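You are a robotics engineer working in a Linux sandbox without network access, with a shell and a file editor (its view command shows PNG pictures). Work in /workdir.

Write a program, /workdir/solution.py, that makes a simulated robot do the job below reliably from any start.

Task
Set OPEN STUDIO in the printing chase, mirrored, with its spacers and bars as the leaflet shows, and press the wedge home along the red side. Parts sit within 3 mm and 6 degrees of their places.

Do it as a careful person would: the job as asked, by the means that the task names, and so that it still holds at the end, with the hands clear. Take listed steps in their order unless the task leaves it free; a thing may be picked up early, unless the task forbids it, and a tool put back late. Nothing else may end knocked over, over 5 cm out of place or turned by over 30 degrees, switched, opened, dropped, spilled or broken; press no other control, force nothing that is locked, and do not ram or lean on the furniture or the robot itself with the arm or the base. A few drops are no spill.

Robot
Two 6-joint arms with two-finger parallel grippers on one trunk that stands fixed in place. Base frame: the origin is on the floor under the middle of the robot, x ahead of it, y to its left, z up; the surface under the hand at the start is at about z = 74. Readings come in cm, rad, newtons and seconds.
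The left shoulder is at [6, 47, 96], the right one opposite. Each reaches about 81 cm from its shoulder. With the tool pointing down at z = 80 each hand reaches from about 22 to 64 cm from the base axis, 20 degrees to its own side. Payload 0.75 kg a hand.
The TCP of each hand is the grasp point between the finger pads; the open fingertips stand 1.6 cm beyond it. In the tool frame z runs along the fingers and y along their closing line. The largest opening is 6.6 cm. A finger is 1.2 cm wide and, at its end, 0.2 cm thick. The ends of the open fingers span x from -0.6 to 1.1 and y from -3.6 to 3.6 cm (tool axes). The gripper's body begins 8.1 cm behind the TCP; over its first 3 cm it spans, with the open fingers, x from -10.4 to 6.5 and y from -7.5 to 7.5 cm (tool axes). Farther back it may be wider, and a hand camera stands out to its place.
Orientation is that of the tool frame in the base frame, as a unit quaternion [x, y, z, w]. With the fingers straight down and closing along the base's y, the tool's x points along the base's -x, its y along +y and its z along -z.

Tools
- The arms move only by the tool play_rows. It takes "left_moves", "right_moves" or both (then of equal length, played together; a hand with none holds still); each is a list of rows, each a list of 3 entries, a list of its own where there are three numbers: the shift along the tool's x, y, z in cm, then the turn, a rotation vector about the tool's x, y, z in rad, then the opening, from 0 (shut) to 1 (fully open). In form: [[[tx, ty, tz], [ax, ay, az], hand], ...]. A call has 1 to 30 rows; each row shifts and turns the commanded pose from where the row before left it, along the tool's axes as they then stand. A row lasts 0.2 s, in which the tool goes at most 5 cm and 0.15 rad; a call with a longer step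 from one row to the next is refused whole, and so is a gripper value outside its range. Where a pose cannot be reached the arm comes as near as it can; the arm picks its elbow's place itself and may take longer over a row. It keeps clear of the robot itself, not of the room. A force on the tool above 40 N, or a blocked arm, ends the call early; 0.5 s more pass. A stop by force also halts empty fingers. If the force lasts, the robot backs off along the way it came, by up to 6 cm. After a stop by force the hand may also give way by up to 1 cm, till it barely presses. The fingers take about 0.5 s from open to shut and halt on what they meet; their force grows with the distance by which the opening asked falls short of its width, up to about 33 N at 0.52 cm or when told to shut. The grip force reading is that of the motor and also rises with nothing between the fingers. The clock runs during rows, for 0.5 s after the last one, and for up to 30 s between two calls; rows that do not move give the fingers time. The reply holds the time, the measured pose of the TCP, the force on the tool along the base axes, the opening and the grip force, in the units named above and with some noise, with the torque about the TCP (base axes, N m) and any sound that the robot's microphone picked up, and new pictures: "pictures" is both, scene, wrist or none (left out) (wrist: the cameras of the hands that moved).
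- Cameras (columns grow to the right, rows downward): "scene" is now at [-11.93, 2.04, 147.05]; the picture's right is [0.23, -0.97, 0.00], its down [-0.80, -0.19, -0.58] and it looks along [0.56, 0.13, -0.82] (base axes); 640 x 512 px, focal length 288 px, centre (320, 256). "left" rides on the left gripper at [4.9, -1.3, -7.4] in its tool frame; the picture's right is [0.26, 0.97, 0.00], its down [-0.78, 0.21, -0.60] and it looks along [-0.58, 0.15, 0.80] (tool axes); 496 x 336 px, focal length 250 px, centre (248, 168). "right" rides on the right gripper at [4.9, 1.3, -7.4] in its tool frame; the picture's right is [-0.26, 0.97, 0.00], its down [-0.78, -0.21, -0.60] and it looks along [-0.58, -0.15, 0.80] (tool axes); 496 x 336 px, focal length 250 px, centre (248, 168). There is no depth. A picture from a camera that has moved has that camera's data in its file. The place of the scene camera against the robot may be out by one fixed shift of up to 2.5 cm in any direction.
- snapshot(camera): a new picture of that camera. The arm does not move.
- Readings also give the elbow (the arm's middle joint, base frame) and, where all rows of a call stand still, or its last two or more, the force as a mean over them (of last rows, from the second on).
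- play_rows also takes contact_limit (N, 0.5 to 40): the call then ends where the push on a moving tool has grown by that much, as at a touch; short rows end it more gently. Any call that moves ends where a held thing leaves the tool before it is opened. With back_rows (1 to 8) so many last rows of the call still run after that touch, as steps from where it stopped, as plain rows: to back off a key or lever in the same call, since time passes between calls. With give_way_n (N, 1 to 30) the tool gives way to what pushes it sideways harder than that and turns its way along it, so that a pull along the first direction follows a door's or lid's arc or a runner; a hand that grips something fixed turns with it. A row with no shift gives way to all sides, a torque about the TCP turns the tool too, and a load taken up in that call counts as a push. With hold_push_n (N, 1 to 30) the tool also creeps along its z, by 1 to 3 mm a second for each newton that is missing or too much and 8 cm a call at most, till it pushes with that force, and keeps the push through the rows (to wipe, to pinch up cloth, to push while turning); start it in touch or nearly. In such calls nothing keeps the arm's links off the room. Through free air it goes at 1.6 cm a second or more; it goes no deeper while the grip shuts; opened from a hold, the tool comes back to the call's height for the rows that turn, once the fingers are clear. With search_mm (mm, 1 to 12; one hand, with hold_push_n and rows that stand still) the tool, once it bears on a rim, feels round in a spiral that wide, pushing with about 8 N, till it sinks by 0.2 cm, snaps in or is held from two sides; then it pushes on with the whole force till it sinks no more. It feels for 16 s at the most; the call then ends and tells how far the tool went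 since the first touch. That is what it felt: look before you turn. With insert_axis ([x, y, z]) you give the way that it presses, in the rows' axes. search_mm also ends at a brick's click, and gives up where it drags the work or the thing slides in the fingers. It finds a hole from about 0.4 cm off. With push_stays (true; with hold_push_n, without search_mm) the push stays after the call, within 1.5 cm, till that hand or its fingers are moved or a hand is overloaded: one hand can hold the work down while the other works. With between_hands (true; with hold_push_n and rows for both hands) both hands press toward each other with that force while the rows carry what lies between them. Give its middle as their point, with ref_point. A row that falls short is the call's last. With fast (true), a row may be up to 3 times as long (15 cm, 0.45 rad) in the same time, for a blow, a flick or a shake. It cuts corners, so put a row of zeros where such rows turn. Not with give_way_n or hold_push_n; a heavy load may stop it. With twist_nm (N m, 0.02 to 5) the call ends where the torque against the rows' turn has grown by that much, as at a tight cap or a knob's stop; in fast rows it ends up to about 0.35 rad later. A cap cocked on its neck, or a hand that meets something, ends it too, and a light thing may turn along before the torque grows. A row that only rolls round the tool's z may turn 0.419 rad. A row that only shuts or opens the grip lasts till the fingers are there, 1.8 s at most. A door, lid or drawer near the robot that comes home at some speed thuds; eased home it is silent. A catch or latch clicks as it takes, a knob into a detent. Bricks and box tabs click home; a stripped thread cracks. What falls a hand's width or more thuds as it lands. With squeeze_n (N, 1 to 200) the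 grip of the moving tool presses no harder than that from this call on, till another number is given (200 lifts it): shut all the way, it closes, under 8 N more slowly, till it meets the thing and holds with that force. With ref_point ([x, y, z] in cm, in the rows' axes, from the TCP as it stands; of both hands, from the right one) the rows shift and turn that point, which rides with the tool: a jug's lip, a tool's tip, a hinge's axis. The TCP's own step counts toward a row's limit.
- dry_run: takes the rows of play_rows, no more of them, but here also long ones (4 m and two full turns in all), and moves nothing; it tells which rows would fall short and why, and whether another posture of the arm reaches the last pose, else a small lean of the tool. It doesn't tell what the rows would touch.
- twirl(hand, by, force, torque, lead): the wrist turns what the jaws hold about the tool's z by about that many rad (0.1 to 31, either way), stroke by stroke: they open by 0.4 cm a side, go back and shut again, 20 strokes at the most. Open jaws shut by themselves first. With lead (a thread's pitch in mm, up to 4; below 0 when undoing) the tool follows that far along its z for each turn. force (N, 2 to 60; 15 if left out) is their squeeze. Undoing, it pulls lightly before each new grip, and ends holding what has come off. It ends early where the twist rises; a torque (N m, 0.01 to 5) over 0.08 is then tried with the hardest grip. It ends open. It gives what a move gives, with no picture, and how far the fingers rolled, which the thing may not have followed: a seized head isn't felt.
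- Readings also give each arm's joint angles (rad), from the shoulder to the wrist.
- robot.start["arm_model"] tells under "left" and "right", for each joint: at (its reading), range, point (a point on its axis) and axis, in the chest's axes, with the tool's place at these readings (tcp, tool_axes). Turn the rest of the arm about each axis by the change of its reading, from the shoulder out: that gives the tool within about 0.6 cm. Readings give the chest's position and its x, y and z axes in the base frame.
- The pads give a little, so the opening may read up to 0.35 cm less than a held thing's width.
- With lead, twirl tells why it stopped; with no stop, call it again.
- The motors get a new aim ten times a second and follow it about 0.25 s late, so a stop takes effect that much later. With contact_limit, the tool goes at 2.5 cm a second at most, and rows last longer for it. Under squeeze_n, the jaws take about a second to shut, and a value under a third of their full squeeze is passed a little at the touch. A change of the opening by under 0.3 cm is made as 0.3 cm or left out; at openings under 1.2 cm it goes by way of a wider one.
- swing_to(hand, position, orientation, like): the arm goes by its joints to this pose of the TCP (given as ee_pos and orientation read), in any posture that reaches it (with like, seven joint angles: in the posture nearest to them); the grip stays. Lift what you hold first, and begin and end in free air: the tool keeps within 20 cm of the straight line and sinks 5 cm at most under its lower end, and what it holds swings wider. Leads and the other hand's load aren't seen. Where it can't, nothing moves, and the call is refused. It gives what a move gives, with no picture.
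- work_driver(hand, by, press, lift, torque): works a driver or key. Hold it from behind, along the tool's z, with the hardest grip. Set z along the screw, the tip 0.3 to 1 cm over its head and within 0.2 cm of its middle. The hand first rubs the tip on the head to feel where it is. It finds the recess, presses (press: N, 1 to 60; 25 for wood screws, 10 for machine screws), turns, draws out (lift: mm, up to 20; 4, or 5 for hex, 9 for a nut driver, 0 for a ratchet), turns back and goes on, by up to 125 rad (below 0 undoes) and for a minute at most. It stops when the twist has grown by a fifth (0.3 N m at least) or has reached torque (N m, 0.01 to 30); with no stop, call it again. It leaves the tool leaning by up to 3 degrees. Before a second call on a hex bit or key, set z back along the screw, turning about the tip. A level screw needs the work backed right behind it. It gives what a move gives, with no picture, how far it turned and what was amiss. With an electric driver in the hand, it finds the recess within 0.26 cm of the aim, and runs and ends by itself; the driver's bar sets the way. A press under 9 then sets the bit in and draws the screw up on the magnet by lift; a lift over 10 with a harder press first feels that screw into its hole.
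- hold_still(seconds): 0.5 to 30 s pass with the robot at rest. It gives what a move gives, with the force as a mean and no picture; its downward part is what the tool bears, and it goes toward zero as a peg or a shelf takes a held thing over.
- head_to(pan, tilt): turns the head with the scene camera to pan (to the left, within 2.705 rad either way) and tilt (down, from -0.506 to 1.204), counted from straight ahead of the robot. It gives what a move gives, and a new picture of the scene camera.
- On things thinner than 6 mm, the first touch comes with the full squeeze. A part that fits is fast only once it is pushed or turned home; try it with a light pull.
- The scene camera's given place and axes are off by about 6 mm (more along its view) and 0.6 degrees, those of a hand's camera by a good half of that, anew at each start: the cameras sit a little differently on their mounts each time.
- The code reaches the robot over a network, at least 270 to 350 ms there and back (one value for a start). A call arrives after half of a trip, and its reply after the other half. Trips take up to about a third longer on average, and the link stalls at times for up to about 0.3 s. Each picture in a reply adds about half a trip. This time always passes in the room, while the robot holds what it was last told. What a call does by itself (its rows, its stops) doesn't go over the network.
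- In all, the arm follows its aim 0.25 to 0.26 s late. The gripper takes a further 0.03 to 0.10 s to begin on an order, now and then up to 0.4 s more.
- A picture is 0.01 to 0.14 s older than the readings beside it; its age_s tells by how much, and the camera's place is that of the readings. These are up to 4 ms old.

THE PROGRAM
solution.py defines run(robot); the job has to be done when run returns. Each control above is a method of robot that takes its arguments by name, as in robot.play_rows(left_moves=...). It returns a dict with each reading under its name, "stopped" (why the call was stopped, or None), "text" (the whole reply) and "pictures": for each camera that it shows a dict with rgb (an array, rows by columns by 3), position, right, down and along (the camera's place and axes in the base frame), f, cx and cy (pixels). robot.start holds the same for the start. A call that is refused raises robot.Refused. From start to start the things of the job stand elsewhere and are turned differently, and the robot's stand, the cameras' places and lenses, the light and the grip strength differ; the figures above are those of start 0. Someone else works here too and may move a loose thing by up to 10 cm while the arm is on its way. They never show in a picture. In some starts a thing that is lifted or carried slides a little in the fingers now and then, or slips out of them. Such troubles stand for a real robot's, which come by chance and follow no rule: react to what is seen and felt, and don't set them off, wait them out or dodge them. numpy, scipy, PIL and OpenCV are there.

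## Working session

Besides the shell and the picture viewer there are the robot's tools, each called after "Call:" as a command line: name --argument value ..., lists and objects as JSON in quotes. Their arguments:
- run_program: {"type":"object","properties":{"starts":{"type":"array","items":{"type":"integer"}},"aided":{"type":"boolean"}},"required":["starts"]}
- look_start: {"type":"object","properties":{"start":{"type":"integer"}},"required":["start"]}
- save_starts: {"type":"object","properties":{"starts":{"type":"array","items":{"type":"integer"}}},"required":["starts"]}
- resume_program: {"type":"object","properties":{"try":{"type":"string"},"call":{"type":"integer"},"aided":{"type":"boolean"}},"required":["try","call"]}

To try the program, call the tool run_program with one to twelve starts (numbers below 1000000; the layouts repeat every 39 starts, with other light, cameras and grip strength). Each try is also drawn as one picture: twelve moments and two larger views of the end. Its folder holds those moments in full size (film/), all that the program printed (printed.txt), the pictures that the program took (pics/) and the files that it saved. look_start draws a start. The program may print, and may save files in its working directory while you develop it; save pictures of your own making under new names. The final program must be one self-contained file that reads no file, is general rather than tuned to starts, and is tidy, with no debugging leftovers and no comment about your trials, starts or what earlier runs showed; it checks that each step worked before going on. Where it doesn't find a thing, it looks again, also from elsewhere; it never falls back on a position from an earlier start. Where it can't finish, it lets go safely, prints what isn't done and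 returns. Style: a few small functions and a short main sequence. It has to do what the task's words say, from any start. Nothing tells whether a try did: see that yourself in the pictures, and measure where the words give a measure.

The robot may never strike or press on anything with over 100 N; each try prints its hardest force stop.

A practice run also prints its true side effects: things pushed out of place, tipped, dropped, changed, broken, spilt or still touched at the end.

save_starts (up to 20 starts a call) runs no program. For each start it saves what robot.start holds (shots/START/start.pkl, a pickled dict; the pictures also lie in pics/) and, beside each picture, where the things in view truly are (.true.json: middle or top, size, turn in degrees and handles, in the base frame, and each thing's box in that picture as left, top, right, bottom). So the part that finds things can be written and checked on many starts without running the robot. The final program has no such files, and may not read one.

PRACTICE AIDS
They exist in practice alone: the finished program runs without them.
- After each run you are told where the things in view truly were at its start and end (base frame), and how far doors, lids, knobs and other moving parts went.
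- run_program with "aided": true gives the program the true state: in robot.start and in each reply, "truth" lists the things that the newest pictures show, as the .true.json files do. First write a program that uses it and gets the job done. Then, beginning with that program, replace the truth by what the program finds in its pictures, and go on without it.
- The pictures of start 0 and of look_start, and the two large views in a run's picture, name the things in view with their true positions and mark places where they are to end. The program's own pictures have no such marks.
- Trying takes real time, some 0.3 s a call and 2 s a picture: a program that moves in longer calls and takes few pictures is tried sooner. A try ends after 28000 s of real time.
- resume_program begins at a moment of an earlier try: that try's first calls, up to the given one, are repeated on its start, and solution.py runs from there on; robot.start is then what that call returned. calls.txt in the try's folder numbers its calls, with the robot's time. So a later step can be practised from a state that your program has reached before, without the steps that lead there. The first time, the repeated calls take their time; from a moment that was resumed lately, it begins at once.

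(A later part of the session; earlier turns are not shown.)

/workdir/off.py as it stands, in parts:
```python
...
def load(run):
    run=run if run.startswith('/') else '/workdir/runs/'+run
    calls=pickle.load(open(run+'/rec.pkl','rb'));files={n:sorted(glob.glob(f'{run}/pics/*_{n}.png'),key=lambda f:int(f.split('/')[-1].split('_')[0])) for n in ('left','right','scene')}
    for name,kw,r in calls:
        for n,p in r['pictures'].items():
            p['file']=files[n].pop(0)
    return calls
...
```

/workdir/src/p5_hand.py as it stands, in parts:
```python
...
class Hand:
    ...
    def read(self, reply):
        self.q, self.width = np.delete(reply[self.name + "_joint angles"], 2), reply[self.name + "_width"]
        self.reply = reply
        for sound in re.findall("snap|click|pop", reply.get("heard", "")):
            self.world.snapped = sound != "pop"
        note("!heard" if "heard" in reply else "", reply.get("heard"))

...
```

Call:
run_program --starts '[235,236,241,243,250,253,259,260,262,268,270,272]' --aided true

```text
start 235: the program ran to its end; ended at 1793 s after 760 calls; force stops 0; side effects: none; picture: runs/053_start235/film.png
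truly, at the start (base frame, cm): printing chase middle [52.2, 14.0, 74.8], turned -90.0 degrees; metal spacer middle [46.2, -1.7, 75.6], turned 0.0 degrees; letter o block middle [55.9, 37.0, 76.0], turned -90.0 degrees; letter p block middle [50.6, 25.5, 76.0], turned 92.0 degrees; letter e block middle [66.7, 41.9, 75.2], turned 27.0 degrees; letter n block middle [43.7, 51.7, 75.2], turned -68.0 degrees; metal spacer middle [41.0, -13.1, 74.8], turned -35.0 degrees; spacing bar middle [58.4, -5.7, 75.6], turned -90.0 degrees; letter s block middle [33.1, 30.4, 75.2], turned -123.0 degrees; letter t block middle [55.9, 26.8, 76.0], turned -90.0 degrees; letter u block middle [42.7, 29.6, 75.2], turned -23.0 degrees; letter d block middle [55.9, 45.4, 76.0], turned -90.0 degrees; letter i block middle [55.9, 33.6, 76.0], turned -90.0 degrees; letter o block middle [48.5, 30.5, 76.0], turned -90.0 degrees; spacing bar middle [54.3, -5.7, 75.6], turned -90.0 degrees; locking wedge middle [45.0, -7.3, 75.5], turned -179.0 degrees
truly, at the end (base frame, cm): printing chase middle [51.8, 15.2, 74.8], turned -90.0 degrees; metal spacer middle [55.8, 9.2, 75.2], turned -90.0 degrees; letter o block middle [50.8, 20.6, 75.6], turned 90.0 degrees; letter p block middle [55.8, 14.0, 75.6], turned -90.0 degrees; letter e block middle [55.8, 16.3, 75.6], turned -90.0 degrees; letter n block middle [55.9, 18.7, 75.6], turned 90.0 degrees; metal spacer middle [55.9, 21.1, 75.2], turned 90.0 degrees; spacing bar middle [48.2, 15.1, 75.2], turned -90.0 degrees; letter s block middle [50.7, 9.4, 75.6], turned 90.0 degrees; letter t block middle [50.7, 11.7, 75.6], turned -90.0 degrees; letter u block middle [50.7, 14.1, 75.6], turned -90.0 degrees; letter d block middle [50.7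, 16.6, 75.6], turned -90.0 degrees; letter i block middle [50.8, 18.6, 75.6], turned 90.0 degrees; letter o block middle [55.8, 11.5, 75.6], turned 90.0 degrees; spacing bar middle [53.3, 15.1, 75.2], turned 90.0 degrees; locking wedge middle [46.6, 15.2, 75.8], turned -90.0 degrees
 115 !trouble the left hand has met something 
 377 !trouble injected 
 377 !dropped bar#17 (37.31,14.53,78.30 y89.8 t5.1)
 607 !dropped bar#18 (32.45,6.19,79.66 y-23.5 t13.5)
calls 761 pics 124 real 2031s cpu 156s clock 1793

start 236: the program ran to its end; ended at 1602 s after 705 calls; force stops 0; side effects: none; picture: runs/053_start236/film.png
truly, at the start (base frame, cm): printing chase middle [52.2, 4.0, 74.8], turned -90.0 degrees; metal spacer middle [46.2, -11.7, 75.6], turned 0.0 degrees; letter o block middle [55.9, 27.0, 76.0], turned -90.0 degrees; letter p block middle [37.0, 15.8, 75.2], turned 28.0 degrees; letter e block middle [66.2, 31.1, 75.2], turned 36.0 degrees; letter n block middle [35.1, 39.7, 75.2], turned -86.0 degrees; metal spacer middle [40.3, -22.6, 74.8], turned 0.0 degrees; spacing bar middle [58.4, -15.7, 75.6], turned -90.0 degrees; letter s block middle [32.9, 23.1, 75.2], turned -141.0 degrees; letter t block middle [55.9, 16.8, 76.0], turned -90.0 degrees; letter u block middle [48.5, 24.2, 76.0], turned -90.0 degrees; letter d block middle [54.9, 41.7, 75.2], turned 147.0 degrees; letter i block middle [61.3, 31.2, 75.6], turned -102.0 degrees; letter o block middle [50.5, 19.7, 76.0], turned 171.0 degrees; spacing bar middle [54.1, -25.5, 75.5], turned 89.0 degrees; locking wedge middle [50.3, -15.7, 76.1], turned -90.0 degrees
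truly, at the end (base frame, cm): printing chase middle [51.5, 3.9, 74.8], turned -90.0 degrees; metal spacer middle [55.6, -2.1, 75.2], turned 90.0 degrees; letter o block middle [55.6, 0.2, 75.6], turned -90.0 degrees; letter p block middle [55.6, 2.8, 75.6], turned -90.0 degrees; letter e block middle [55.6, 5.0, 75.6], turned -90.0 degrees; letter n block middle [55.6, 7.5, 75.6], turned 90.0 degrees; metal spacer middle [55.6, 9.9, 75.2], turned -90.0 degrees; spacing bar middle [48.0, 4.0, 75.2], turned -90.0 degrees; letter s block middle [50.5, -1.8, 75.6], turned 90.0 degrees; letter t block middle [50.5, 0.4, 75.6], turned -90.0 degrees; letter u block middle [50.5, 2.8, 75.6], turned -90.0 degrees; letter d block middle [50.5, 5.4, 75.6], turned -90.0 degrees; letter i block middle [50.5, 7.3, 75.6], turned 90.0 degrees; letter o block middle [50.5, 9.3, 75.6], turned -90.0 degrees; spacing bar middle [53.1, 4.0, 75.2], turned 90.0 degrees; locking wedge middle [46.4, 3.9, 75.8], turned -90.0 degrees
 329 !trouble injected 
 329 !dropped bar#18 (45.97,-5.39,80.03 y89.9 t4.2)
 555 !dropped bar#17 (47.28,-7.15,80.26 y89.8 t0.9)
calls 706 pics 119 real 1885s cpu 140s clock 1602

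start 241: the program ran to its end; ended at 1698 s after 708 calls; force stops 0; side effects: none; picture: runs/053_start241/film.png
truly, at the start (base frame, cm): printing chase middle [52.3, 10.0, 74.8], turned -88.0 degrees; metal spacer middle [46.2, -6.7, 75.6], turned 0.0 degrees; letter o block middle [65.8, 35.5, 75.2], turned 5.0 degrees; letter p block middle [38.1, 14.5, 75.2], turned -47.0 degrees; letter e block middle [55.9, 25.5, 76.0], turned -90.0 degrees; letter n block middle [44.4, 45.9, 75.2], turned 53.0 degrees; metal spacer middle [46.6, -17.9, 75.6], turned -97.0 degrees; spacing bar middle [58.4, -10.7, 75.6], turned -90.0 degrees; letter s block middle [48.5, 36.7, 76.0], turned -90.0 degrees; letter t block middle [55.9, 21.9, 76.0], turned -90.0 degrees; letter u block middle [42.7, 28.3, 75.6], turned -120.0 degrees; letter d block middle [35.3, 39.1, 75.2], turned 120.0 degrees; letter i block middle [52.5, 29.5, 76.0], turned 179.0 degrees; letter o block middle [48.5, 25.5, 76.0], turned -90.0 degrees; spacing bar middle [60.2, -20.3, 74.8], turned 1.0 degrees; locking wedge middle [50.3, -10.7, 76.1], turned -90.0 degrees
truly, at the end (base frame, cm): printing chase middle [51.3, 10.3, 74.8], turned -88.0 degrees; metal spacer middle [55.6, 4.4, 75.2], turned 92.0 degrees; letter o block middle [50.1, 15.7, 75.6], turned 92.0 degrees; letter p block middle [55.4, 9.3, 75.6], turned -88.0 degrees; letter e block middle [55.4, 11.6, 75.6], turned -88.0 degrees; letter n block middle [55.3, 14.0, 75.6], turned -88.0 degrees; metal spacer middle [55.2, 16.4, 75.2], turned 92.0 degrees; spacing bar middle [52.8, 10.3, 75.2], turned 92.0 degrees; letter s block middle [50.5, 4.5, 75.6], turned 92.0 degrees; letter t block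 middle [50.4, 6.8, 75.6], turned -88.0 degrees; letter u block middle [50.3, 9.2, 75.6], turned -88.0 degrees; letter d block middle [50.2, 11.7, 75.6], turned -88.0 degrees; letter i block middle [50.2, 13.7, 75.6], turned 92.0 degrees; letter o block middle [55.5, 6.8, 75.6], turned 92.0 degrees; spacing bar middle [47.7, 10.2, 75.2], turned 92.0 degrees; locking wedge middle [46.2, 10.1, 75.8], turned -88.0 degrees
 339 !trouble injected 
 339 !dropped bar#18 (39.38,9.88,80.30 y91.2 t5.1)
 570 !dropped bar#20 (45.90,4.07,85.98 y155.1 t47.0)
calls 709 pics 115 real 2029s cpu 166s clock 1698

start 243: the program ran to its end; ended at 3734 s after 1284 calls; force stops 0; side effects: none; picture: runs/053_start243/film.png
truly, at the start (base frame, cm): printing chase middle [57.2, 4.0, 74.8], turned -90.0 degrees; metal spacer middle [51.2, -11.7, 75.6], turned 0.0 degrees; letter o block middle [60.9, 27.0, 76.0], turned -90.0 degrees; letter p block middle [45.5, 14.7, 75.2], turned 101.0 degrees; letter e block middle [71.9, 31.3, 75.2], turned -29.0 degrees; letter n block middle [63.2, 38.8, 75.6], turned 5.0 degrees; metal spacer middle [47.6, -18.1, 74.9], turned 17.0 degrees; spacing bar middle [63.4, -15.7, 75.6], turned -90.0 degrees; letter s block middle [43.6, 26.2, 75.2], turned 15.0 degrees; letter t block middle [58.8, 17.5, 76.0], turned 75.0 degrees; letter u block middle [47.1, 20.7, 75.2], turned -176.0 degrees; letter d block middle [58.3, 40.2, 75.2], turned -179.0 degrees; letter i block middle [58.2, 22.4, 76.0], turned -153.0 degrees; letter o block middle [53.5, 20.5, 76.0], turned -90.0 degrees; spacing bar middle [59.3, -15.7, 75.6], turned -90.0 degrees; locking wedge middle [44.6, -18.5, 74.7], turned 87.0 degrees
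truly, at the end (base frame, cm): printing chase middle [57.0, 4.3, 74.8], turned -89.0 degrees; metal spacer middle [59.9, -1.6, 75.2], turned 92.0 degrees; letter o block middle [54.4, 9.7, 75.6], turned 92.0 degrees; letter p block middle [60.0, 3.3, 75.6], turned -88.0 degrees; letter e block middle [59.8, 5.5, 75.6], turned -88.0 degrees; letter n block middle [59.6, 8.0, 75.6], turned -88.0 degrees; metal spacer middle [59.5, 10.3, 75.2], turned -88.0 degrees; spacing bar middle [52.0, 4.3, 75.2], turned -88.0 degrees; letter s block middle [54.7, -1.4, 75.6], turned 92.0 degrees; letter t block middle [54.7, 0.8, 75.6], turned -88.0 degrees; letter u block middle [54.6, 3.2, 75.6], turned -88.0 degrees; letter d block middle [54.5, 5.8, 75.6], turned -88.0 degrees; letter i block middle [54.5, 7.7, 75.6], turned 92.0 degrees; letter o block middle [59.8, 0.7, 75.6], turned -88.0 degrees; spacing bar middle [57.1, 4.3, 75.2], turned -88.0 degrees; letter r block middle [53.5, 28.0, 76.0], turned -90.0 degrees
 289 !trouble injected 
 289 !dropped spacer#16 (43.95,10.42,79.20 y-89.7 t0.4)
 512 !trouble the left hand has met something 
 552 !trouble the I does not sit in the fingers as it should 
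 709 !dropped wedge#19 (35.46,-5.75,81.69 y-119.8 t22.9)
 752 !trouble the fingers missed the wedge 
 915 !trouble not found: wedge 
1247 !failed Traceback (most recent call last):
  File "solution.py", line 2339, in run
    work(world)
    ~~
Not done: could not set the wedge, part 15 of 15 (not found: wedge).
calls 1285 pics 286 real 4279s cpu 262s clock 3734

start 250: the program ran to its end; ended at 1992 s after 854 calls; force stops 0; side effects: none; picture: runs/053_start250/film.png
truly, at the start (base frame, cm): printing chase middle [57.3, 7.7, 74.8], turned -91.0 degrees; metal spacer middle [47.3, -5.7, 74.9], turned 166.0 degrees; letter o block middle [60.9, 32.0, 76.0], turned -90.0 degrees; letter p block middle [43.2, 18.6, 75.2], turned 180.0 degrees; letter e block middle [60.9, 25.5, 76.0], turned -90.0 degrees; letter n block middle [50.0, 37.6, 76.0], turned 177.0 degrees; metal spacer middle [56.6, -14.4, 75.6], turned 150.0 degrees; spacing bar middle [63.4, -10.7, 75.6], turned -90.0 degrees; letter s block middle [41.5, 31.5, 75.2], turned 3.0 degrees; letter t block middle [58.1, 21.6, 76.0], turned 92.0 degrees; letter u block middle [47.7, 25.7, 75.5], turned 36.0 degrees; letter d block middle [42.6, 44.9, 75.2], turned 136.0 degrees; letter i block middle [70.6, 34.8, 75.2], turned 12.0 degrees; letter o block middle [53.5, 25.5, 76.0], turned -90.0 degrees; spacing bar middle [63.2, -21.7, 74.8], turned 174.0 degrees; locking wedge middle [44.5, -19.7, 74.7], turned -113.0 degrees
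truly, at the end (base frame, cm): printing chase middle [57.0, 7.1, 74.8], turned -91.0 degrees; metal spacer middle [61.2, 13.0, 75.2], turned 89.0 degrees; letter o block middle [56.1, 12.5, 75.6], turned 89.0 degrees; letter p block middle [61.1, 5.9, 75.6], turned -91.0 degrees; letter e block middle [61.1, 8.2, 75.6], turned -91.0 degrees; letter n block middle [61.1, 10.6, 75.6], turned -91.0 degrees; metal spacer middle [61.0, 1.1, 75.2], turned -91.0 degrees; spacing bar middle [53.5, 7.2, 75.2], turned -91.0 degrees; letter s block middle [55.9, 1.4, 75.6], turned 89.0 degrees; letter t block middle [56.0, 3.6, 75.6], turned -91.0 degrees; letter u block middle [56.0, 6.0, 75.6], turned -91.0 degrees; letter d block middle [56.0, 8.6, 75.6], turned -91.0 degrees; letter i block middle [56.0, 10.5, 75.6], turned -91.0 degrees; letter o block middle [61.1, 3.4, 75.6], turned -91.0 degrees; spacing bar middle [58.6, 7.1, 75.2], turned -91.0 degrees; locking wedge middle [51.9, 7.2, 75.8], turned -91.0 degrees
 116 !trouble the spacer is not where it was 
 149 !trouble injected 
 149 !dropped spacer#16 (45.73,-1.20,78.64 y-60.8 t19.3)
 681 !cut short stopped in row 9 (right hand): the held thing left the tool; the commanded pose is now the mea
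 681 !trouble the right arm was stopped: stopped in row 9 (right hand): the held thing left the tool; the comm
 681 !dropped bar#17 (56.18,-15.22,79.21 y23.1 t2.7)
 683 !resync [ 0.   -0.02 -0.01 -0.01  0.    0.01]
 817 !cut short stopped in row 4 (left hand): the arm was blocked (hand on something outside); the commanded p
 821 !resync [ 0.   -0.02 -0.02  0.02 -0.   -0.01]
calls 855 pics 135 real 2296s cpu 163s clock 1992

start 253: the program ran to its end; ended at 1983 s after 813 calls; force stops 0; side effects: none; picture: runs/053_start253/film.png
truly, at the start (base frame, cm): printing chase middle [52.2, 9.0, 74.8], turned -90.0 degrees; metal spacer middle [46.2, -6.7, 75.6], turned 0.0 degrees; letter o block middle [55.9, 30.3, 76.0], turned 159.0 degrees; letter p block middle [40.7, 21.5, 75.2], turned 152.0 degrees; letter e block middle [55.9, 25.5, 76.0], turned -90.0 degrees; letter n block middle [39.9, 47.6, 75.2], turned 57.0 degrees; metal spacer middle [41.5, -10.1, 74.8], turned 31.0 degrees; spacing bar middle [64.6, -16.3, 75.3], turned 162.0 degrees; letter s block middle [35.5, 30.0, 75.2], turned -60.0 degrees; letter t block middle [55.9, 21.8, 76.0], turned -90.0 degrees; letter u block middle [42.1, 27.0, 75.2], turned 65.0 degrees; letter d block middle [39.5, 41.7, 75.2], turned 63.0 degrees; letter i block middle [64.7, 35.2, 75.2], turned -166.0 degrees; letter o block middle [48.5, 25.5, 76.0], turned -90.0 degrees; spacing bar middle [54.0, -14.7, 75.6], turned -90.0 degrees; locking wedge middle [50.3, -10.7, 76.1], turned -90.0 degrees
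truly, at the end (base frame, cm): printing chase middle [51.5, 8.9, 74.8], turned -90.0 degrees; metal spacer middle [55.6, 3.0, 75.2], turned 90.0 degrees; letter o block middle [50.4, 14.4, 75.6], turned -90.0 degrees; letter p block middle [55.6, 7.9, 75.6], turned -90.0 degrees; letter e block middle [55.5, 10.1, 75.6], turned -90.0 degrees; letter n block middle [55.5, 12.6, 75.6], turned -90.0 degrees; metal spacer middle [55.5, 14.9, 75.2], turned -90.0 degrees; spacing bar middle [47.9, 9.0, 75.2], turned -90.0 degrees; letter s block middle [50.5, 3.2, 75.6], turned 90.0 degrees; letter t block middle [50.5, 5.5, 75.6], turned -90.0 degrees; letter u block middle [50.5, 7.9, 75.6], turned -90.0 degrees; letter d block middle [50.4, 10.4, 75.6], turned -90.0 degrees; letter i block middle [50.4, 12.4, 75.6], turned 90.0 degrees; letter o block middle [55.6, 5.3, 75.6], turned 90.0 degrees; spacing bar middle [53.0, 8.9, 75.2], turned -90.0 degrees; locking wedge middle [46.3, 8.9, 75.8], turned 90.0 degrees
 313 !trouble injected 
 313 !dropped bar#18 (36.96,9.45,78.56 y90.2 t5.2)
 561 !dropped bar#20 (30.22,9.40,82.13 y-89.8 t5.4)
 721 !trouble the right hand has met something 
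calls 814 pics 145 real 2269s cpu 155s clock 1983

start 259: the program ran to its end; ended at 1674 s after 741 calls; force stops 0; side effects: none; picture: runs/053_start259/film.png
truly, at the start (base frame, cm): printing chase middle [52.2, 4.0, 74.8], turned -90.0 degrees; metal spacer middle [45.5, -9.3, 75.6], turned -91.0 degrees; letter o block middle [56.8, 24.4, 76.0], turned 93.0 degrees; letter p block middle [37.5, 10.2, 75.2], turned -98.0 degrees; letter e block middle [55.9, 20.5, 76.0], turned -90.0 degrees; letter n block middle [46.8, 43.3, 75.2], turned 146.0 degrees; metal spacer middle [43.9, -25.1, 74.8], turned -113.0 degrees; spacing bar middle [56.3, -25.5, 74.8], turned -1.0 degrees; letter s block middle [33.1, 20.0, 75.2], turned 106.0 degrees; letter t block middle [55.9, 16.9, 76.0], turned -90.0 degrees; letter u block middle [48.5, 24.2, 76.0], turned -90.0 degrees; letter d block middle [48.3, 35.3, 76.0], turned -90.0 degrees; letter i block middle [67.1, 33.2, 75.2], turned 117.0 degrees; letter o block middle [42.4, 21.1, 75.2], turned -87.0 degrees; spacing bar middle [54.3, -15.7, 75.6], turned -90.0 degrees; locking wedge middle [50.3, -15.7, 76.1], turned -90.0 degrees
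truly, at the end (base frame, cm): printing chase middle [51.6, 4.3, 74.8], turned -90.0 degrees; metal spacer middle [55.6, 10.3, 75.2], turned -90.0 degrees; letter o block middle [50.5, 9.7, 75.6], turned -90.0 degrees; letter p block middle [55.6, 3.1, 75.6], turned -90.0 degrees; letter e block middle [55.6, 5.4, 75.6], turned -90.0 degrees; letter n block middle [55.6, 7.9, 75.6], turned -90.0 degrees; metal spacer middle [55.6, -1.7, 75.2], turned -90.0 degrees; spacing bar middle [48.0, 4.3, 75.2], turned -90.0 degrees; letter s block middle [50.5, -1.5, 75.6], turned -90.0 degrees; letter t block middle [50.5, 0.8, 75.6], turned -90.0 degrees; letter u block middle [50.5, 3.2, 75.6], turned -90.0 degrees; letter d block middle [50.5, 5.7, 75.6], turned -90.0 degrees; letter i block middle [50.5, 7.7, 75.6], turned 90.0 degrees; letter o block middle [55.6, 0.6, 75.6], turned 90.0 degrees; spacing bar middle [53.1, 4.2, 75.2], turned 90.0 degrees; locking wedge middle [46.4, 4.3, 75.8], turned 90.0 degrees
 121 !cut short stopped in row 4 (right hand): the held thing left the tool; the commanded pose is now the mea
 121 !trouble the right arm was stopped: stopped in row 4 (right hand): the held thing left the tool; the comm
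 121 !dropped spacer#16 (43.94,-25.89,78.28 y67.8 t2.8)
 164 !trouble the O is not where it was 
 332 !trouble injected 
 332 !dropped bar#17 (36.82,3.85,77.84 y90.0 t4.5)
 620 !dropped wedge#18 (44.69,-7.69,80.65 y88.7 t2.0)
calls 742 pics 114 real 1990s cpu 147s clock 1674

start 260: the program ran to its end; ended at 3445 s after 1167 calls; force stops 0; side effects: none; picture: runs/053_start260/film.png
truly, at the start (base frame, cm): printing chase middle [52.2, 4.0, 74.8], turned -90.0 degrees; metal spacer middle [46.2, -11.7, 75.6], turned 0.0 degrees; letter o block middle [63.5, 33.4, 75.2], turned 93.0 degrees; letter p block middle [48.5, 16.9, 76.0], turned -90.0 degrees; letter e block middle [55.9, 20.5, 76.0], turned -90.0 degrees; letter n block middle [52.2, 43.7, 75.2], turned 105.0 degrees; metal spacer middle [42.2, -21.1, 74.9], turned 163.0 degrees; spacing bar middle [58.4, -15.7, 75.6], turned -90.0 degrees; letter s block middle [48.5, 31.7, 76.0], turned -90.0 degrees; letter t block middle [55.9, 16.8, 76.0], turned -90.0 degrees; letter u block middle [48.5, 24.2, 76.0], turned -90.0 degrees; letter d block middle [40.5, 35.8, 75.2], turned -111.0 degrees; letter i block middle [62.9, 28.6, 75.2], turned 178.0 degrees; letter o block middle [42.1, 23.5, 75.2], turned -23.0 degrees; spacing bar middle [54.3, -15.7, 75.6], turned -90.0 degrees; locking wedge middle [50.3, -15.7, 76.1], turned -90.0 degrees
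truly, at the end (base frame, cm): printing chase middle [51.6, 4.1, 74.8], turned -90.0 degrees; metal spacer middle [54.6, -1.8, 75.2], turned 91.0 degrees; letter o block middle [49.3, 9.5, 75.6], turned -89.0 degrees; letter p block middle [54.7, 3.1, 75.6], turned -89.0 degrees; letter e block middle [54.7, 5.3, 75.6], turned -89.0 degrees; letter n block middle [54.5, 7.8, 75.6], turned -89.0 degrees; metal spacer middle [54.5, 10.1, 75.2], turned 91.0 degrees; spacing bar middle [46.8, 4.1, 75.2], turned -89.0 degrees; letter s block middle [49.5, -1.7, 75.6], turned 91.0 degrees; letter t block middle [49.5, 0.6, 75.6], turned -89.0 degrees; letter u block middle [49.5, 3.0, 75.6], turned -89.0 degrees; letter d block middle [49.4, 5.5, 75.6], turned -89.0 degrees; letter i block middle [49.4, 7.5, 75.6], turned 91.0 degrees; letter o block middle [54.9, 0.5, 75.6], turned 91.0 degrees; spacing bar middle [52.0, 4.1, 75.2], turned -89.0 degrees; locking wedge middle [46.9, -5.7, 74.7], turned -178.0 degrees
 292 !trouble injected 
 292 !dropped bar#17 (37.24,4.12,80.08 y91.1 t5.3)
 600 !dropped wedge#19 (38.07,-1.67,80.02 y90.7 t2.7)
 609 !trouble the wedge is not where it was 
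 614 !trouble the wedge lies otherwise than it seemed 
 790 !trouble not found: wedge 
 790 !earlier O#12 10 [-0.12 -0.09  0.07 -0.    0.   -0.  ]
 790 !earlier P#14 5 [-0.13 -0.08  0.07  0.   -0.    0.  ]
 962 !earlier O#12 22 [-0.12 -0.09  0.07 -0.    0.   -0.  ]
 962 !earlier P#14 4 [-0.13 -0.08  0.07  0.   -0.   -0.  ]
1133 !failed Traceback (most recent call last):
  File "solution.py", line 2339, in run
    work(world)
    ~~
Not done: could not set the wedge, part 15 of 15 (not found: wedge).
calls 1168 pics 271 real 3333s cpu 227s clock 3444

start 262: the program ran to its end; ended at 1541 s after 638 calls; force stops 0; side effects: none; picture: runs/053_start262/film.png
truly, at the start (base frame, cm): printing chase middle [42.2, 9.0, 74.8], turned -90.0 degrees; metal spacer middle [34.0, -4.3, 75.5], turned 66.0 degrees; letter o block middle [55.3, 35.7, 75.2], turned -52.0 degrees; letter p block middle [31.7, 22.3, 75.2], turned -86.0 degrees; letter e block middle [45.9, 25.5, 76.0], turned -90.0 degrees; letter n block middle [25.9, 41.4, 75.2], turned -171.0 degrees; metal spacer middle [30.3, -14.7, 74.8], turned -44.0 degrees; spacing bar middle [55.4, -16.6, 75.3], turned -16.0 degrees; letter s block middle [22.4, 31.5, 75.2], turned -110.0 degrees; letter t block middle [45.9, 21.8, 76.0], turned -90.0 degrees; letter u block middle [38.5, 29.2, 76.0], turned -90.0 degrees; letter d block middle [42.1, 42.9, 75.8], turned 63.0 degrees; letter i block middle [45.9, 28.6, 76.0], turned -90.0 degrees; letter o block middle [38.5, 25.5, 76.0], turned -90.0 degrees; spacing bar middle [44.3, -10.7, 75.6], turned -90.0 degrees; locking wedge middle [40.3, -10.7, 76.1], turned -90.0 degrees
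truly, at the end (base frame, cm): printing chase middle [42.5, 9.0, 74.8], turned -88.0 degrees; metal spacer middle [46.7, 3.2, 75.2], turned 92.0 degrees; letter o block middle [41.3, 14.4, 75.6], turned 92.0 degrees; letter p block middle [46.6, 8.0, 75.6], turned -88.0 degrees; letter e block middle [46.5, 10.3, 75.6], turned -88.0 degrees; letter n block middle [46.4, 12.7, 75.6], turned 92.0 degrees; metal spacer middle [46.3, 15.1, 75.2], turned -88.0 degrees; spacing bar middle [44.0, 9.0, 75.2], turned -88.0 degrees; letter s block middle [41.6, 3.3, 75.6], turned -88.0 degrees; letter t block middle [41.5, 5.5, 75.6], turned -88.0 degrees; letter u block middle [41.5, 7.9, 75.6], turned -88.0 degrees; letter d block middle [41.4, 10.5, 75.6], turned -88.0 degrees; letter i block middle [41.3, 12.4, 75.6], turned 92.0 degrees; letter o block middle [46.6, 5.5, 75.6], turned -88.0 degrees; spacing bar middle [38.9, 8.9, 75.2], turned -88.0 degrees; locking wedge middle [37.3, 8.9, 75.8], turned 92.0 degrees
 260 !trouble injected 
 260 !dropped bar#19 (36.64,6.74,89.95 y-68.1 t11.6)
 290 !earlier bar#19 0 [ 1.44 -0.97  0.67 -0.   -0.09  0.  ]
 551 !dropped wedge#20 (32.71,7.00,80.71 y90.6 t4.5)
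calls 639 pics 113 real 1812s cpu 148s clock 1540

start 268: the program ran to its end; ended at 3998 s after 1246 calls; force stops 0; side effects: none; picture: runs/053_start268/film.png
truly, at the start (base frame, cm): printing chase middle [52.2, 4.0, 74.8], turned -90.0 degrees; metal spacer middle [43.7, -10.6, 75.4], turned 68.0 degrees; letter o block middle [64.6, 31.5, 75.2], turned -99.0 degrees; letter p block middle [40.8, 17.0, 75.2], turned -94.0 degrees; letter e block middle [55.9, 20.5, 76.0], turned -90.0 degrees; letter n block middle [56.6, 43.2, 75.2], turned 145.0 degrees; metal spacer middle [39.7, -23.4, 74.8], turned 40.0 degrees; spacing bar middle [58.4, -15.7, 75.6], turned -90.0 degrees; letter s block middle [33.7, 29.5, 75.2], turned -74.0 degrees; letter t block middle [57.5, 16.6, 76.0], turned 90.0 degrees; letter u block middle [48.5, 21.1, 76.0], turned -36.0 degrees; letter d block middle [39.3, 38.0, 75.2], turned 82.0 degrees; letter i block middle [62.8, 27.2, 75.2], turned 92.0 degrees; letter o block middle [42.1, 21.6, 75.2], turned 70.0 degrees; spacing bar middle [54.3, -15.7, 75.6], turned -90.0 degrees; locking wedge middle [50.3, -15.7, 76.1], turned -90.0 degrees
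truly, at the end (base frame, cm): printing chase middle [51.5, 3.9, 74.8], turned -90.0 degrees; metal spacer middle [54.5, 9.9, 75.2], turned -89.0 degrees; letter o block middle [30.0, 18.1, 75.2], turned 90.0 degrees; letter p block middle [54.8, 2.8, 75.6], turned -90.0 degrees; letter e block middle [54.7, 5.1, 75.6], turned -89.0 degrees; letter n block middle [54.5, 7.5, 75.6], turned -89.0 degrees; metal spacer middle [54.7, -2.0, 75.2], turned -90.0 degrees; spacing bar middle [46.9, 4.0, 75.2], turned -89.0 degrees; letter s block middle [49.5, -1.6, 75.6], turned 91.0 degrees; letter t block middle [49.5, 0.6, 75.6], turned -89.0 degrees; letter u block middle [49.5, 3.0, 75.6], turned -89.0 degrees; letter d block middle [49.4, 5.6, 75.6], turned -89.0 degrees; letter i block middle [37.3, 18.0, 75.2], turned 90.0 degrees; letter o block middle [54.7, 0.3, 75.6], turned -90.0 degrees; spacing bar middle [52.0, 3.9, 75.2], turned 91.0 degrees; locking wedge middle [49.5, 0.3, 77.4], turned -92.0 degrees
 249 !trouble no room for the fingers beside the spacer 
 319 !trouble injected 
 319 !dropped bar#17 (37.26,4.50,78.22 y90.5 t5.0)
 528 !trouble the O is not where it was 
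 647 !dropped wedge#19 (38.70,-0.41,80.74 y90.2 t3.6)
 809 !trouble not found: wedge 
 809 !earlier S#11 7 [-0.06 -0.18  0.08  0.   -0.   -0.  ]
 984 !trouble not found: S 
1147 !failed Traceback (most recent call last):
  File "solution.py", line 2339, in run
    work(world)
    ~~
Not done: could not set the wedge, part 15 of 15 (not found: S).
1195 !trouble the D is not where it was 
1215 !trouble the P is not where it was 
1244 !failed Traceback (most recent call last):
  File "solution.py", line 2339, in run
    work(world)
    ~~
Not done: could not push the chase back (the P is not where it was).
calls 1247 pics 284 real 4118s cpu 580s clock 3997

start 270: the program ran to its end; ended at 4000 s after 1444 calls; force stops 0; side effects: none; picture: runs/053_start270/film.png
truly, at the start (base frame, cm): printing chase middle [57.2, 4.0, 74.8], turned -90.0 degrees; metal spacer middle [50.5, -10.3, 75.6], turned 15.0 degrees; letter o block middle [66.4, 30.5, 75.6], turned -57.0 degrees; letter p block middle [41.8, 15.4, 75.2], turned 86.0 degrees; letter e block middle [73.1, 30.4, 75.2], turned -49.0 degrees; letter n block middle [44.3, 41.1, 75.2], turned 43.0 degrees; metal spacer middle [45.8, -17.5, 74.8], turned -55.0 degrees; spacing bar middle [63.4, -15.7, 75.6], turned -90.0 degrees; letter s block middle [37.9, 23.6, 75.2], turned -107.0 degrees; letter t block middle [60.9, 16.8, 76.0], turned -90.0 degrees; letter u block middle [53.5, 24.2, 76.0], turned -90.0 degrees; letter d block middle [63.8, 38.5, 75.6], turned 74.0 degrees; letter i block middle [58.4, 21.5, 76.0], turned 156.0 degrees; letter o block middle [53.5, 20.5, 76.0], turned -90.0 degrees; spacing bar middle [59.3, -15.7, 75.6], turned -90.0 degrees; locking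 wedge middle [55.3, -15.7, 76.1], turned -90.0 degrees
truly, at the end (base frame, cm): printing chase middle [56.6, 4.2, 74.8], turned -90.0 degrees; metal spacer middle [59.4, 10.1, 75.2], turned 90.0 degrees; letter o block middle [54.2, 9.6, 75.6], turned -90.0 degrees; letter p block middle [59.7, 3.1, 75.6], turned -90.0 degrees; letter e block middle [59.6, 5.3, 75.6], turned -90.0 degrees; letter n block middle [59.4, 7.8, 75.6], turned -89.0 degrees; metal spacer middle [59.4, -1.8, 75.2], turned -90.0 degrees; spacing bar middle [51.6, 4.2, 75.2], turned -90.0 degrees; letter s block middle [54.2, -1.5, 75.6], turned 90.0 degrees; letter t block middle [54.3, 0.7, 75.6], turned -90.0 degrees; letter u block middle [54.3, 3.1, 75.6], turned -90.0 degrees; letter d block middle [54.3, 5.7, 75.6], turned -90.0 degrees; letter i block middle [54.2, 7.6, 75.6], turned 90.0 degrees; letter o block middle [59.4, 0.5, 75.6], turned -90.0 degrees; spacing bar middle [56.8, 4.1, 75.2], turned -90.0 degrees; letter r block middle [53.5, 28.0, 76.0], turned -90.0 degrees
 290 !trouble injected 
 290 !dropped spacer#20 (52.32,5.15,79.67 y7.8 t20.0)
 374 !trouble the right hand has met something 
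 437 !earlier bar#17 0 [ 0.72 -1.12  0.56  0.04 -0.09  0.01]
 795 !trouble the fingers missed the wedge 
 824 !trouble the wedge has its foot on the other side 
 881 !dropped wedge#19 (36.40,-2.36,81.89 y71.8 t16.3)
1009 !trouble the wedge lies otherwise than it seemed 
1011 !trouble the wedge is not where it was 
1247 !trouble not found: wedge 
1409 !failed Traceback (most recent call last):
  File "solution.py", line 2339, in run
    work(world)
    ~~
Not done: could not set the wedge, part 15 of 15 (not found: wedge).
calls 1445 pics 303 real 4611s cpu 291s clock 4000

start 272: the program ran to its end; ended at 1537 s after 670 calls; force stops 0; side effects: none; picture: runs/053_start272/film.png
truly, at the start (base frame, cm): printing chase middle [47.2, 4.0, 74.8], turned -90.0 degrees; metal spacer middle [41.2, -11.7, 75.6], turned 0.0 degrees; letter o block middle [50.9, 27.0, 76.0], turned -90.0 degrees; letter p block middle [43.5, 16.9, 76.0], turned -90.0 degrees; letter e block middle [50.9, 20.5, 76.0], turned -90.0 degrees; letter n block middle [44.8, 41.3, 75.2], turned 14.0 degrees; metal spacer middle [34.8, -13.5, 74.8], turned 9.0 degrees; spacing bar middle [53.4, -15.7, 75.6], turned -90.0 degrees; letter s block middle [31.2, 28.2, 75.2], turned 167.0 degrees; letter t block middle [61.5, 30.3, 75.2], turned 75.0 degrees; letter u block middle [43.5, 24.2, 76.0], turned -90.0 degrees; letter d block middle [41.3, 34.1, 76.0], turned -33.0 degrees; letter i block middle [50.1, 16.8, 76.0], turned -99.0 degrees; letter o block middle [43.5, 20.5, 76.0], turned -90.0 degrees; spacing bar middle [49.3, -15.7, 75.6], turned -90.0 degrees; locking wedge middle [41.3, -25.6, 75.0], turned 0.0 degrees
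truly, at the end (base frame, cm): printing chase middle [46.6, 4.0, 74.8], turned -90.0 degrees; metal spacer middle [50.6, -2.0, 75.2], turned 90.0 degrees; letter o block middle [45.6, 9.4, 75.6], turned 90.0 degrees; letter p block middle [50.6, 2.8, 75.6], turned -90.0 degrees; letter e block middle [50.6, 5.1, 75.6], turned -90.0 degrees; letter n block middle [50.6, 7.5, 75.6], turned -90.0 degrees; metal spacer middle [50.7, 9.9, 75.2], turned 90.0 degrees; spacing bar middle [43.0, 4.0, 75.2], turned -90.0 degrees; letter s block middle [45.5, -1.8, 75.6], turned -90.0 degrees; letter t block middle [45.5, 0.5, 75.6], turned -90.0 degrees; letter u block middle [45.5, 2.9, 75.6], turned -90.0 degrees; letter d block middle [45.5, 5.4, 75.6], turned -90.0 degrees; letter i block middle [45.5, 7.4, 75.6], turned 90.0 degrees; letter o block middle [50.6, 0.3, 75.6], turned 90.0 degrees; spacing bar middle [48.1, 3.9, 75.2], turned -90.0 degrees; locking wedge middle [41.4, 4.0, 75.8], turned -90.0 degrees
 106 !trouble injected 
 106 !dropped spacer#16 (38.42,-7.18,77.77 y47.3 t5.5)
 255 !trouble the spacer lies otherwise than it seemed 
 389 !trouble the left hand has met something 
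 392 !trouble the T is not where it was 
 541 !cut short stopped in row 9 (right hand): the held thing left the tool; the commanded pose is now the mea
 541 !trouble the right arm was stopped: stopped in row 9 (right hand): the held thing left the tool; the comm
 541 !dropped bar#18 (48.03,-6.92,82.39 y91.0 t1.2)
 543 !resync [-0.   -0.02 -0.01 -0.01 -0.    0.01]
 591 !trouble the wedge lies otherwise than it seemed 
calls 671 pics 115 real 1855s cpu 151s clock 1537
```

```bash
cd /workdir && export OMP_NUM_THREADS=1 && cat > an105.py <<'E'
import pickle,sys
for s in sys.argv[1:]:
    C=pickle.load(open(f'runs/{s}/rec.pkl','rb'));L=open(f'runs/{s}/log.txt').read().split('\n')
    k0=[int(l.split()[0]) for l in L if '!dropped wedge' in l][-1];last=None;print('==',s)
    for k in range(k0,len(C)):
        for t in C[k][2].get('truth') or []:
            if 'wedge' in t['name'] and (t['centre'],t['yaw'],t['tilt'])!=last: last=(t['centre'],t['yaw'],t['tilt']);print(k,last,t['foot_top_z'],[c['centre'] for c in C[k][2]['truth'] if 'chase' in c['name']])
    for l in L:
        if l.strip() and k0-1<=int((l.split()[0]) if l.split()[0].isdigit() else 0)<k0+135 and 'wedge' in l and 'absorb' not in l and (('found' not in l and 'unfit' not in l) or float(l.split()[-1])>.55): print(l[:150])
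E
python3 an105.py 053_start243 053_start260 053_start268 053_start270 | cut -c1-140 | awk '/^==/{n=0} n++<36'
```

```text
== 053_start243
709 ([34.1, -5.6, 76.1], -115.0, 88) [74.0, 78.1] [[40.5, 4.1, 74.8]]
726 ([33.7, -5.5, 76.0], -115.0, 85) [73.9, 78.1] [[40.5, 4.1, 74.8]]
734 ([33.4, -5.4, 76.0], -116.0, 85) [73.9, 78.1] [[40.5, 4.1, 74.8]]
737 ([16.4, -1.7, 10.9], -51.0, 107) [4.5, 17.3] [[40.5, 4.1, 74.8]]
738 ([17.2, 3.6, 5.9], -73.0, 180) [4.6, 7.3] [[40.5, 4.1, 74.8]]
 709 !inject wedge#19 (9.67,-5.07,6.90 y-30.0 t22.9)
 709 !dropped wedge#19 (35.46,-5.75,81.69 y-119.8 t22.9)
 712 track wedge#19 [s0.59 n105 (33.94,-5.72,75.78 y-114.5 t34.3)] 0.79 0.75
 717 track wedge#19 [s0.61 n68 (34.18,-5.83,75.26 y-114.8 t36.5)] 0.69 0.62
 750 take wedge#19 1.40 0.00 (0.24,-0.09,2.06 y180.0 t164.7)
 752 !trouble the fingers missed the wedge 
 754 track wedge#19 [s0.19 n104 (34.07,-5.71,75.50 y-115.0 t37.5)] 0.05 0.88
 754 unfit wedge [s0.86 n31 (33.77,2.62,75.35 y88.4 t13.7)] 0.93
 756 track wedge#19 [s0.12 n77 (34.04,-5.73,75.42 y-114.7 t36.5)] 0.03 0.12
 756 unfit wedge [s0.67 n30 (33.21,2.45,75.30 y95.4 t14.4)] 0.66
 758 track wedge#19 [s0.13 n105 (34.09,-5.75,75.33 y-114.9 t37.0)] 0.03 0.88
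 758 unfit wedge [s0.88 n48 (33.85,9.48,72.77 y89.9 t4.2)] 0.94
 762 unfit wedge [s0.80 n38 (35.10,2.23,77.27 y88.2 t24.6)] 0.84
 770 unfit wedge [s0.55 n40 (34.33,-4.86,75.25 y93.9 t169.6)] 0.77
 770 unfit wedge [s0.67 n19 (36.30,-7.64,74.47 y109.3 t167.6)] 0.65
 776 unfit wedge [s0.76 n17 (34.18,3.05,74.75 y96.8 t9.9)] 0.80
 786 unfit wedge [s0.89 n20 (35.25,5.17,77.48 y87.9 t25.9)] 0.85
 786 unfit wedge [s0.61 n17 (35.62,-1.28,76.49 y97.4 t8.4)] 0.81
 786 unfit wedge [s0.87 n25 (35.52,-2.48,77.11 y97.5 t169.3)] 0.75
 786 unfit wedge [s0.69 n31 (35.10,3.96,77.29 y89.1 t158.1)] 0.63
 786 unfit wedge [s0.65 n32 (28.07,0.49,75.86 y-4.2 t102.6)] 0.56
 794 unfit wedge [s0.82 n42 (34.98,5.11,75.75 y93.2 t16.4)] 0.83
 808 unfit wedge [s0.51 n26 (48.16,-41.80,76.03 y65.7 t4.9)] 0.57
 816 unfit wedge [s0.78 n37 (34.05,1.95,75.47 y92.9 t18.6)] 0.89
 824 unfit wedge [s0.68 n34 (34.69,0.65,74.85 y74.4 t16.5)] 0.84
 824 unfit wedge [s0.42 n47 (33.66,-1.97,75.14 y80.0 t149.3)] 0.56
 828 unfit wedge [s0.80 n39 (33.96,13.00,75.06 y84.6 t164.2)] 0.90
 828 unfit wedge [s0.81 n50 (34.19,4.64,75.76 y88.4 t30.5)] 0.84
 828 unfit wedge [s0.69 n48 (34.77,13.74,75.79 y90.7 t174.8)] 0.64
 835 unfit wedge [s0.65 n66 (35.29,2.30,77.28 y92.4 t31.4)] 0.69
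== 053_start260
600 ([39.4, -2.0, 77.1], -76.0, 86) [74.2, 79.9] [[37.2, 4.1, 74.8]]
618 ([39.7, -2.5, 76.9], -98.0, 93) [74.1, 79.8] [[37.2, 4.1, 74.8]]
619 ([39.7, -2.5, 76.9], -99.0, 93) [74.1, 79.8] [[37.2, 4.1, 74.8]]
1148 ([40.1, -2.9, 76.8], -99.0, 93) [74.0, 79.7] [[37.6, 3.9, 74.8]]
1149 ([41.3, -3.3, 76.8], -108.0, 95) [74.0, 79.5] [[38.9, 3.8, 74.8]]
1150 ([42.6, -3.7, 76.7], -118.0, 98) [74.0, 79.3] [[40.5, 3.8, 74.8]]
1151 ([44.3, -4.4, 76.4], -133.0, 101) [74.0, 78.8] [[42.9, 4.0, 74.8]]
1152 ([44.7, -4.7, 76.3], -138.0, 101) [74.0, 78.6] [[43.8, 4.0, 74.8]]
1153 ([45.1, -5.0, 76.2], -142.0, 101) [74.0, 78.4] [[44.6, 4.0, 74.8]]
1154 ([45.6, -5.3, 76.1], -147.0, 104) [74.0, 78.2] [[45.6, 4.0, 74.8]]
1155 ([46.0, -5.4, 75.9], -157.0, 107) [74.0, 77.9] [[47.0, 4.1, 74.8]]
1156 ([46.2, -5.5, 75.9], -161.0, 109) [74.0, 77.7] [[47.6, 4.1, 74.8]]
1157 ([46.6, -5.6, 75.7], -168.0, 112) [74.0, 77.4] [[48.5, 4.1, 74.8]]
1158 ([46.9, -5.7, 74.7], -178.0, 90) [74.0, 75.4] [[49.6, 4.1, 74.8]]
 600 !inject wedge#19 (5.51,1.05,5.20 y-179.7 t2.8)
 600 !dropped wedge#19 (38.07,-1.67,80.02 y90.7 t2.7)
 603 track wedge#19 [s0.53 n63 (39.59,-1.39,76.18 y89.5 t24.0)] 0.77 0.75
 605 track wedge#19 [s0.54 n62 (38.87,-1.47,75.78 y100.7 t15.6)] 0.52 0.75
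 607 track wedge#19 [s0.56 n61 (39.44,-1.85,76.51 y95.6 t18.5)] 0.78 0.50
 609 track wedge#19 [s0.47 n64 (39.73,-2.05,77.85 y105.5 t26.0)] 0.71 0.50
 609 !trouble the wedge is not where it was 
 611 track wedge#19 [s0.57 n86 (39.55,-1.98,76.17 y100.0 t25.7)] 0.79 0.75
 614 track wedge#19 [s0.61 n110 (38.93,-1.76,76.11 y105.4 t54.6)] 0.74 0.75
 614 !trouble the wedge lies otherwise than it seemed 
 614 !stage wedge#19 (38.94,-1.78,76.13 y105.6 t55.1) right 4.79 (37.04,-17.24,74.80 y94.9 t90.0)
 617 track wedge#19 [s0.83 n52 (39.49,-1.74,76.97 y104.1 t43.4)] 0.92 0.50
 619 track wedge#19 [s0.25 n45 (39.43,-1.66,77.01 y103.6 t42.2)] 0.13 0.25
 619 !trouble the wedge is not where it was 
 630 unfit wedge [s0.50 n80 (38.53,-7.04,79.05 y80.9 t29.4)] 0.71
 630 unfit wedge [s0.79 n55 (60.54,-9.44,76.30 y76.2 t25.3)] 0.60
 642 unfit wedge [s0.53 n23 (30.03,5.10,75.30 y86.9 t16.3)] 0.77
 654 unfit wedge [s0.68 n20 (60.47,-0.72,75.69 y104.0 t14.1)] 0.57
 660 unfit wedge [s0.65 n62 (31.73,5.35,76.50 y93.0 t23.5)] 0.67
 697 unfit wedge [s0.48 n23 (43.40,-41.84,75.65 y66.1 t4.7)] 0.56
 704 unfit wedge [s0.80 n51 (30.61,5.64,75.55 y88.4 t18.4)] 0.88
== 053_start268
647 ([37.7, -0.6, 77.4], -90.0, 90) [76.7, 78.1] [[37.4, 4.0, 74.8]]
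1230 ([38.5, -0.7, 77.4], -91.0, 90) [76.7, 78.1] [[38.6, 3.8, 74.8]]
1231 ([39.9, -0.6, 77.4], -92.0, 90) [76.7, 78.1] [[40.4, 3.8, 74.8]]
1232 ([41.4, -0.3, 77.4], -92.0, 90) [76.7, 78.1] [[42.2, 3.9, 74.8]]
1233 ([42.9, -0.2, 77.4], -91.0, 90) [76.7, 78.1] [[44.0, 4.0, 74.8]]
1234 ([43.7, -0.1, 77.4], -91.0, 90) [76.7, 78.1] [[44.9, 4.0, 74.8]]
1235 ([43.9, -0.1, 77.4], -92.0, 90) [76.7, 78.1] [[45.2, 4.0, 74.8]]
1236 ([45.2, 0.0, 77.4], -92.0, 90) [76.7, 78.1] [[46.6, 3.9, 74.8]]
1237 ([46.0, 0.0, 77.4], -92.0, 90) [76.7, 78.1] [[47.6, 3.9, 74.8]]
1238 ([46.7, 0.1, 77.4], -92.0, 90) [76.7, 78.1] [[48.4, 3.9, 74.8]]
1239 ([47.6, 0.1, 77.4], -92.0, 90) [76.7, 78.1] [[49.4, 3.9, 74.8]]
1240 ([48.4, 0.2, 77.4], -92.0, 90) [76.7, 78.1] [[50.3, 3.9, 74.8]]
1241 ([49.4, 0.3, 77.4], -92.0, 90) [76.7, 78.1] [[51.5, 3.9, 74.8]]
1242 ([49.5, 0.3, 77.4], -92.0, 90) [76.7, 78.1] [[51.5, 3.9, 74.8]]
 647 !inject wedge#19 (4.82,1.55,5.94 y-179.8 t3.6)
 647 !dropped wedge#19 (38.70,-0.41,80.74 y90.2 t3.6)
 650 track wedge#19 [s0.61 n64 (37.79,-0.31,76.16 y84.4 t31.2)] 0.81 0.75
 652 track wedge#19 [s0.51 n66 (38.56,-0.56,75.75 y88.1 t3.9)] 0.59 0.75
 654 track wedge#19 [s0.61 n42 (38.20,-0.16,76.06 y90.4 t7.9)] 0.68 0.75
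 656 track wedge#19 [s0.64 n42 (38.59,-0.07,75.68 y91.1 t1.9)] 0.80 0.50
 658 track wedge#19 [s0.66 n34 (38.29,-0.21,75.67 y90.2 t4.0)] 0.69 0.50
 660 track wedge#19 [s0.54 n62 (38.18,-0.58,75.73 y90.3 t2.7)] 0.58 0.75
 662 track wedge#19 [s0.36 n23 (38.60,-0.14,75.73 y97.8 t1.9)] 0.34 0.25
 666 track wedge#19 [s0.75 n59 (37.85,-0.38,76.06 y90.8 t31.2)] 0.88 0.50
 669 track wedge#19 [s0.71 n14 (37.63,-0.40,75.87 y89.6 t8.7)] 0.74 0.12
 671 track wedge#19 [s0.50 n31 (38.00,-0.41,75.72 y90.4 t0.1)] 0.52 0.25
 671 unfit wedge [s0.82 n37 (31.55,6.18,77.33 y92.1 t162.0)] 0.91
 671 unfit wedge [s0.44 n20 (31.95,-5.77,75.56 y11.7 t6.3)] 0.58
 675 track wedge#19 [s0.50 n18 (38.53,0.16,75.81 y86.5 t21.4)] 0.71 0.50
 677 track wedge#19 [s0.50 n32 (38.49,0.08,75.82 y87.2 t21.0)] 0.63 0.50
 677 unfit wedge [s0.73 n26 (32.60,-4.11,74.45 y178.3 t113.7)] 0.87
 682 unfit wedge [s0.57 n61 (30.96,0.91,75.98 y89.6 t16.4)] 0.60
 688 track wedge#19 [s0.33 n49 (38.50,0.08,75.79 y99.0 t4.5)] 0.36 0.25
 690 track wedge#19 [s0.78 n15 (38.07,-0.46,75.72 y89.7 t2.4)] 0.79 0.50
 690 unfit wedge [s0.79 n22 (31.93,-6.88,75.43 y0.5 t5.6)] 0.88
== 053_start270
881 ([17.8, 7.3, 5.3], 102.0, 90) [4.6, 6.0] [[40.7, 4.1, 74.8]]
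 881 !inject wedge#19 (6.43,-5.19,7.05 y161.7 t16.4)
 881 !dropped wedge#19 (36.40,-2.36,81.89 y71.8 t16.3)
 884 track wedge#19 [s0.17 n72 (36.78,-2.83,75.71 y75.3 t4.0)] 0.05 0.75
 884 unfit wedge [s0.60 n80 (34.91,-1.04,75.32 y89.8 t8.0)] 0.68
 884 unfit wedge [s0.64 n79 (34.90,8.84,75.31 y90.2 t8.0)] 0.66
 886 track wedge#19 [s0.20 n72 (36.76,-2.35,75.75 y75.4 t3.3)] 0.05 0.75
 888 track wedge#19 [s0.23 n44 (36.82,-2.28,75.75 y75.4 t3.1)] 0.06 0.25
 888 unfit wedge [s0.81 n38 (35.13,-1.92,73.46 y90.1 t2.2)] 0.90
 890 track wedge#19 [s0.16 n49 (35.97,-2.33,75.78 y85.4 t12.4)] 0.08 0.50
 890 unfit wedge [s0.74 n39 (65.82,-2.60,76.71 y100.0 t164.6)] 0.63
 892 track wedge#19 [s0.35 n71 (36.13,-2.33,75.91 y86.1 t16.0)] 0.20 0.25
 899 track wedge#19 [s0.36 n42 (36.78,-2.48,75.82 y75.2 t4.8)] 0.09 0.25
 899 unfit wedge [s0.83 n51 (34.99,-0.96,74.94 y89.2 t8.9)] 0.84
 899 unfit wedge [s0.59 n32 (28.76,-0.02,75.36 y6.1 t169.7)] 0.58
 902 unfit wedge [s0.76 n40 (67.09,-10.15,75.91 y90.2 t11.8)] 0.64
 907 track wedge#19 [s0.36 n66 (36.06,-2.39,75.81 y86.3 t12.1)] 0.24 0.50
 907 unfit wedge [s0.72 n36 (35.97,4.46,76.66 y98.4 t158.2)] 0.65
 907 unfit wedge [s0.80 n35 (36.86,4.91,77.75 y91.5 t4.7)] 0.63
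 926 track wedge#19 [s0.37 n90 (35.92,-2.22,75.66 y88.6 t6.1)] 0.29 0.75
 926 unfit wedge [s0.90 n54 (36.13,7.51,77.06 y87.2 t26.3)] 0.86
 926 unfit wedge [s0.80 n57 (36.57,9.58,77.52 y95.7 t164.6)] 0.72
 926 unfit wedge [s0.56 n63 (35.76,0.58,76.47 y85.4 t29.1)] 0.59
 933 track wedge#19 [s0.28 n98 (35.61,-2.28,75.78 y89.1 t13.4)] 0.21 0.88
 933 unfit wedge [s0.76 n12 (29.02,4.67,75.09 y165.8 t12.1)] 0.61
 942 track wedge#19 [s0.41 n45 (36.19,-2.32,75.79 y76.4 t13.9)] 0.15 0.50
 942 unfit wedge [s0.74 n12 (67.13,-9.74,76.59 y79.2 t17.6)] 0.63
 942 unfit wedge [s0.86 n30 (67.86,-8.61,76.80 y91.6 t7.5)] 0.57
 952 track wedge#19 [s0.41 n27 (36.08,-2.12,75.76 y86.4 t3.8)] 0.36 0.25
 952 unfit wedge [s0.49 n31 (35.36,0.68,74.76 y74.8 t13.0)] 0.58
 952 unfit wedge [s0.27 n40 (34.65,-0.79,75.07 y-107.6 t106.9)] 0.62
 952 unfit wedge [s0.47 n34 (34.63,0.74,74.81 y70.3 t55.6)] 0.56
 968 track wedge#19 [s0.31 n90 (36.03,-2.33,75.92 y87.8 t18.8)] 0.28 0.50
 972 track wedge#19 [s0.38 n47 (36.54,-2.47,75.79 y62.7 t9.7)] 0.10 0.75
 972 unfit wedge [s0.76 n60 (35.77,4.51,75.26 y89.9 t9.0)] 0.81
```

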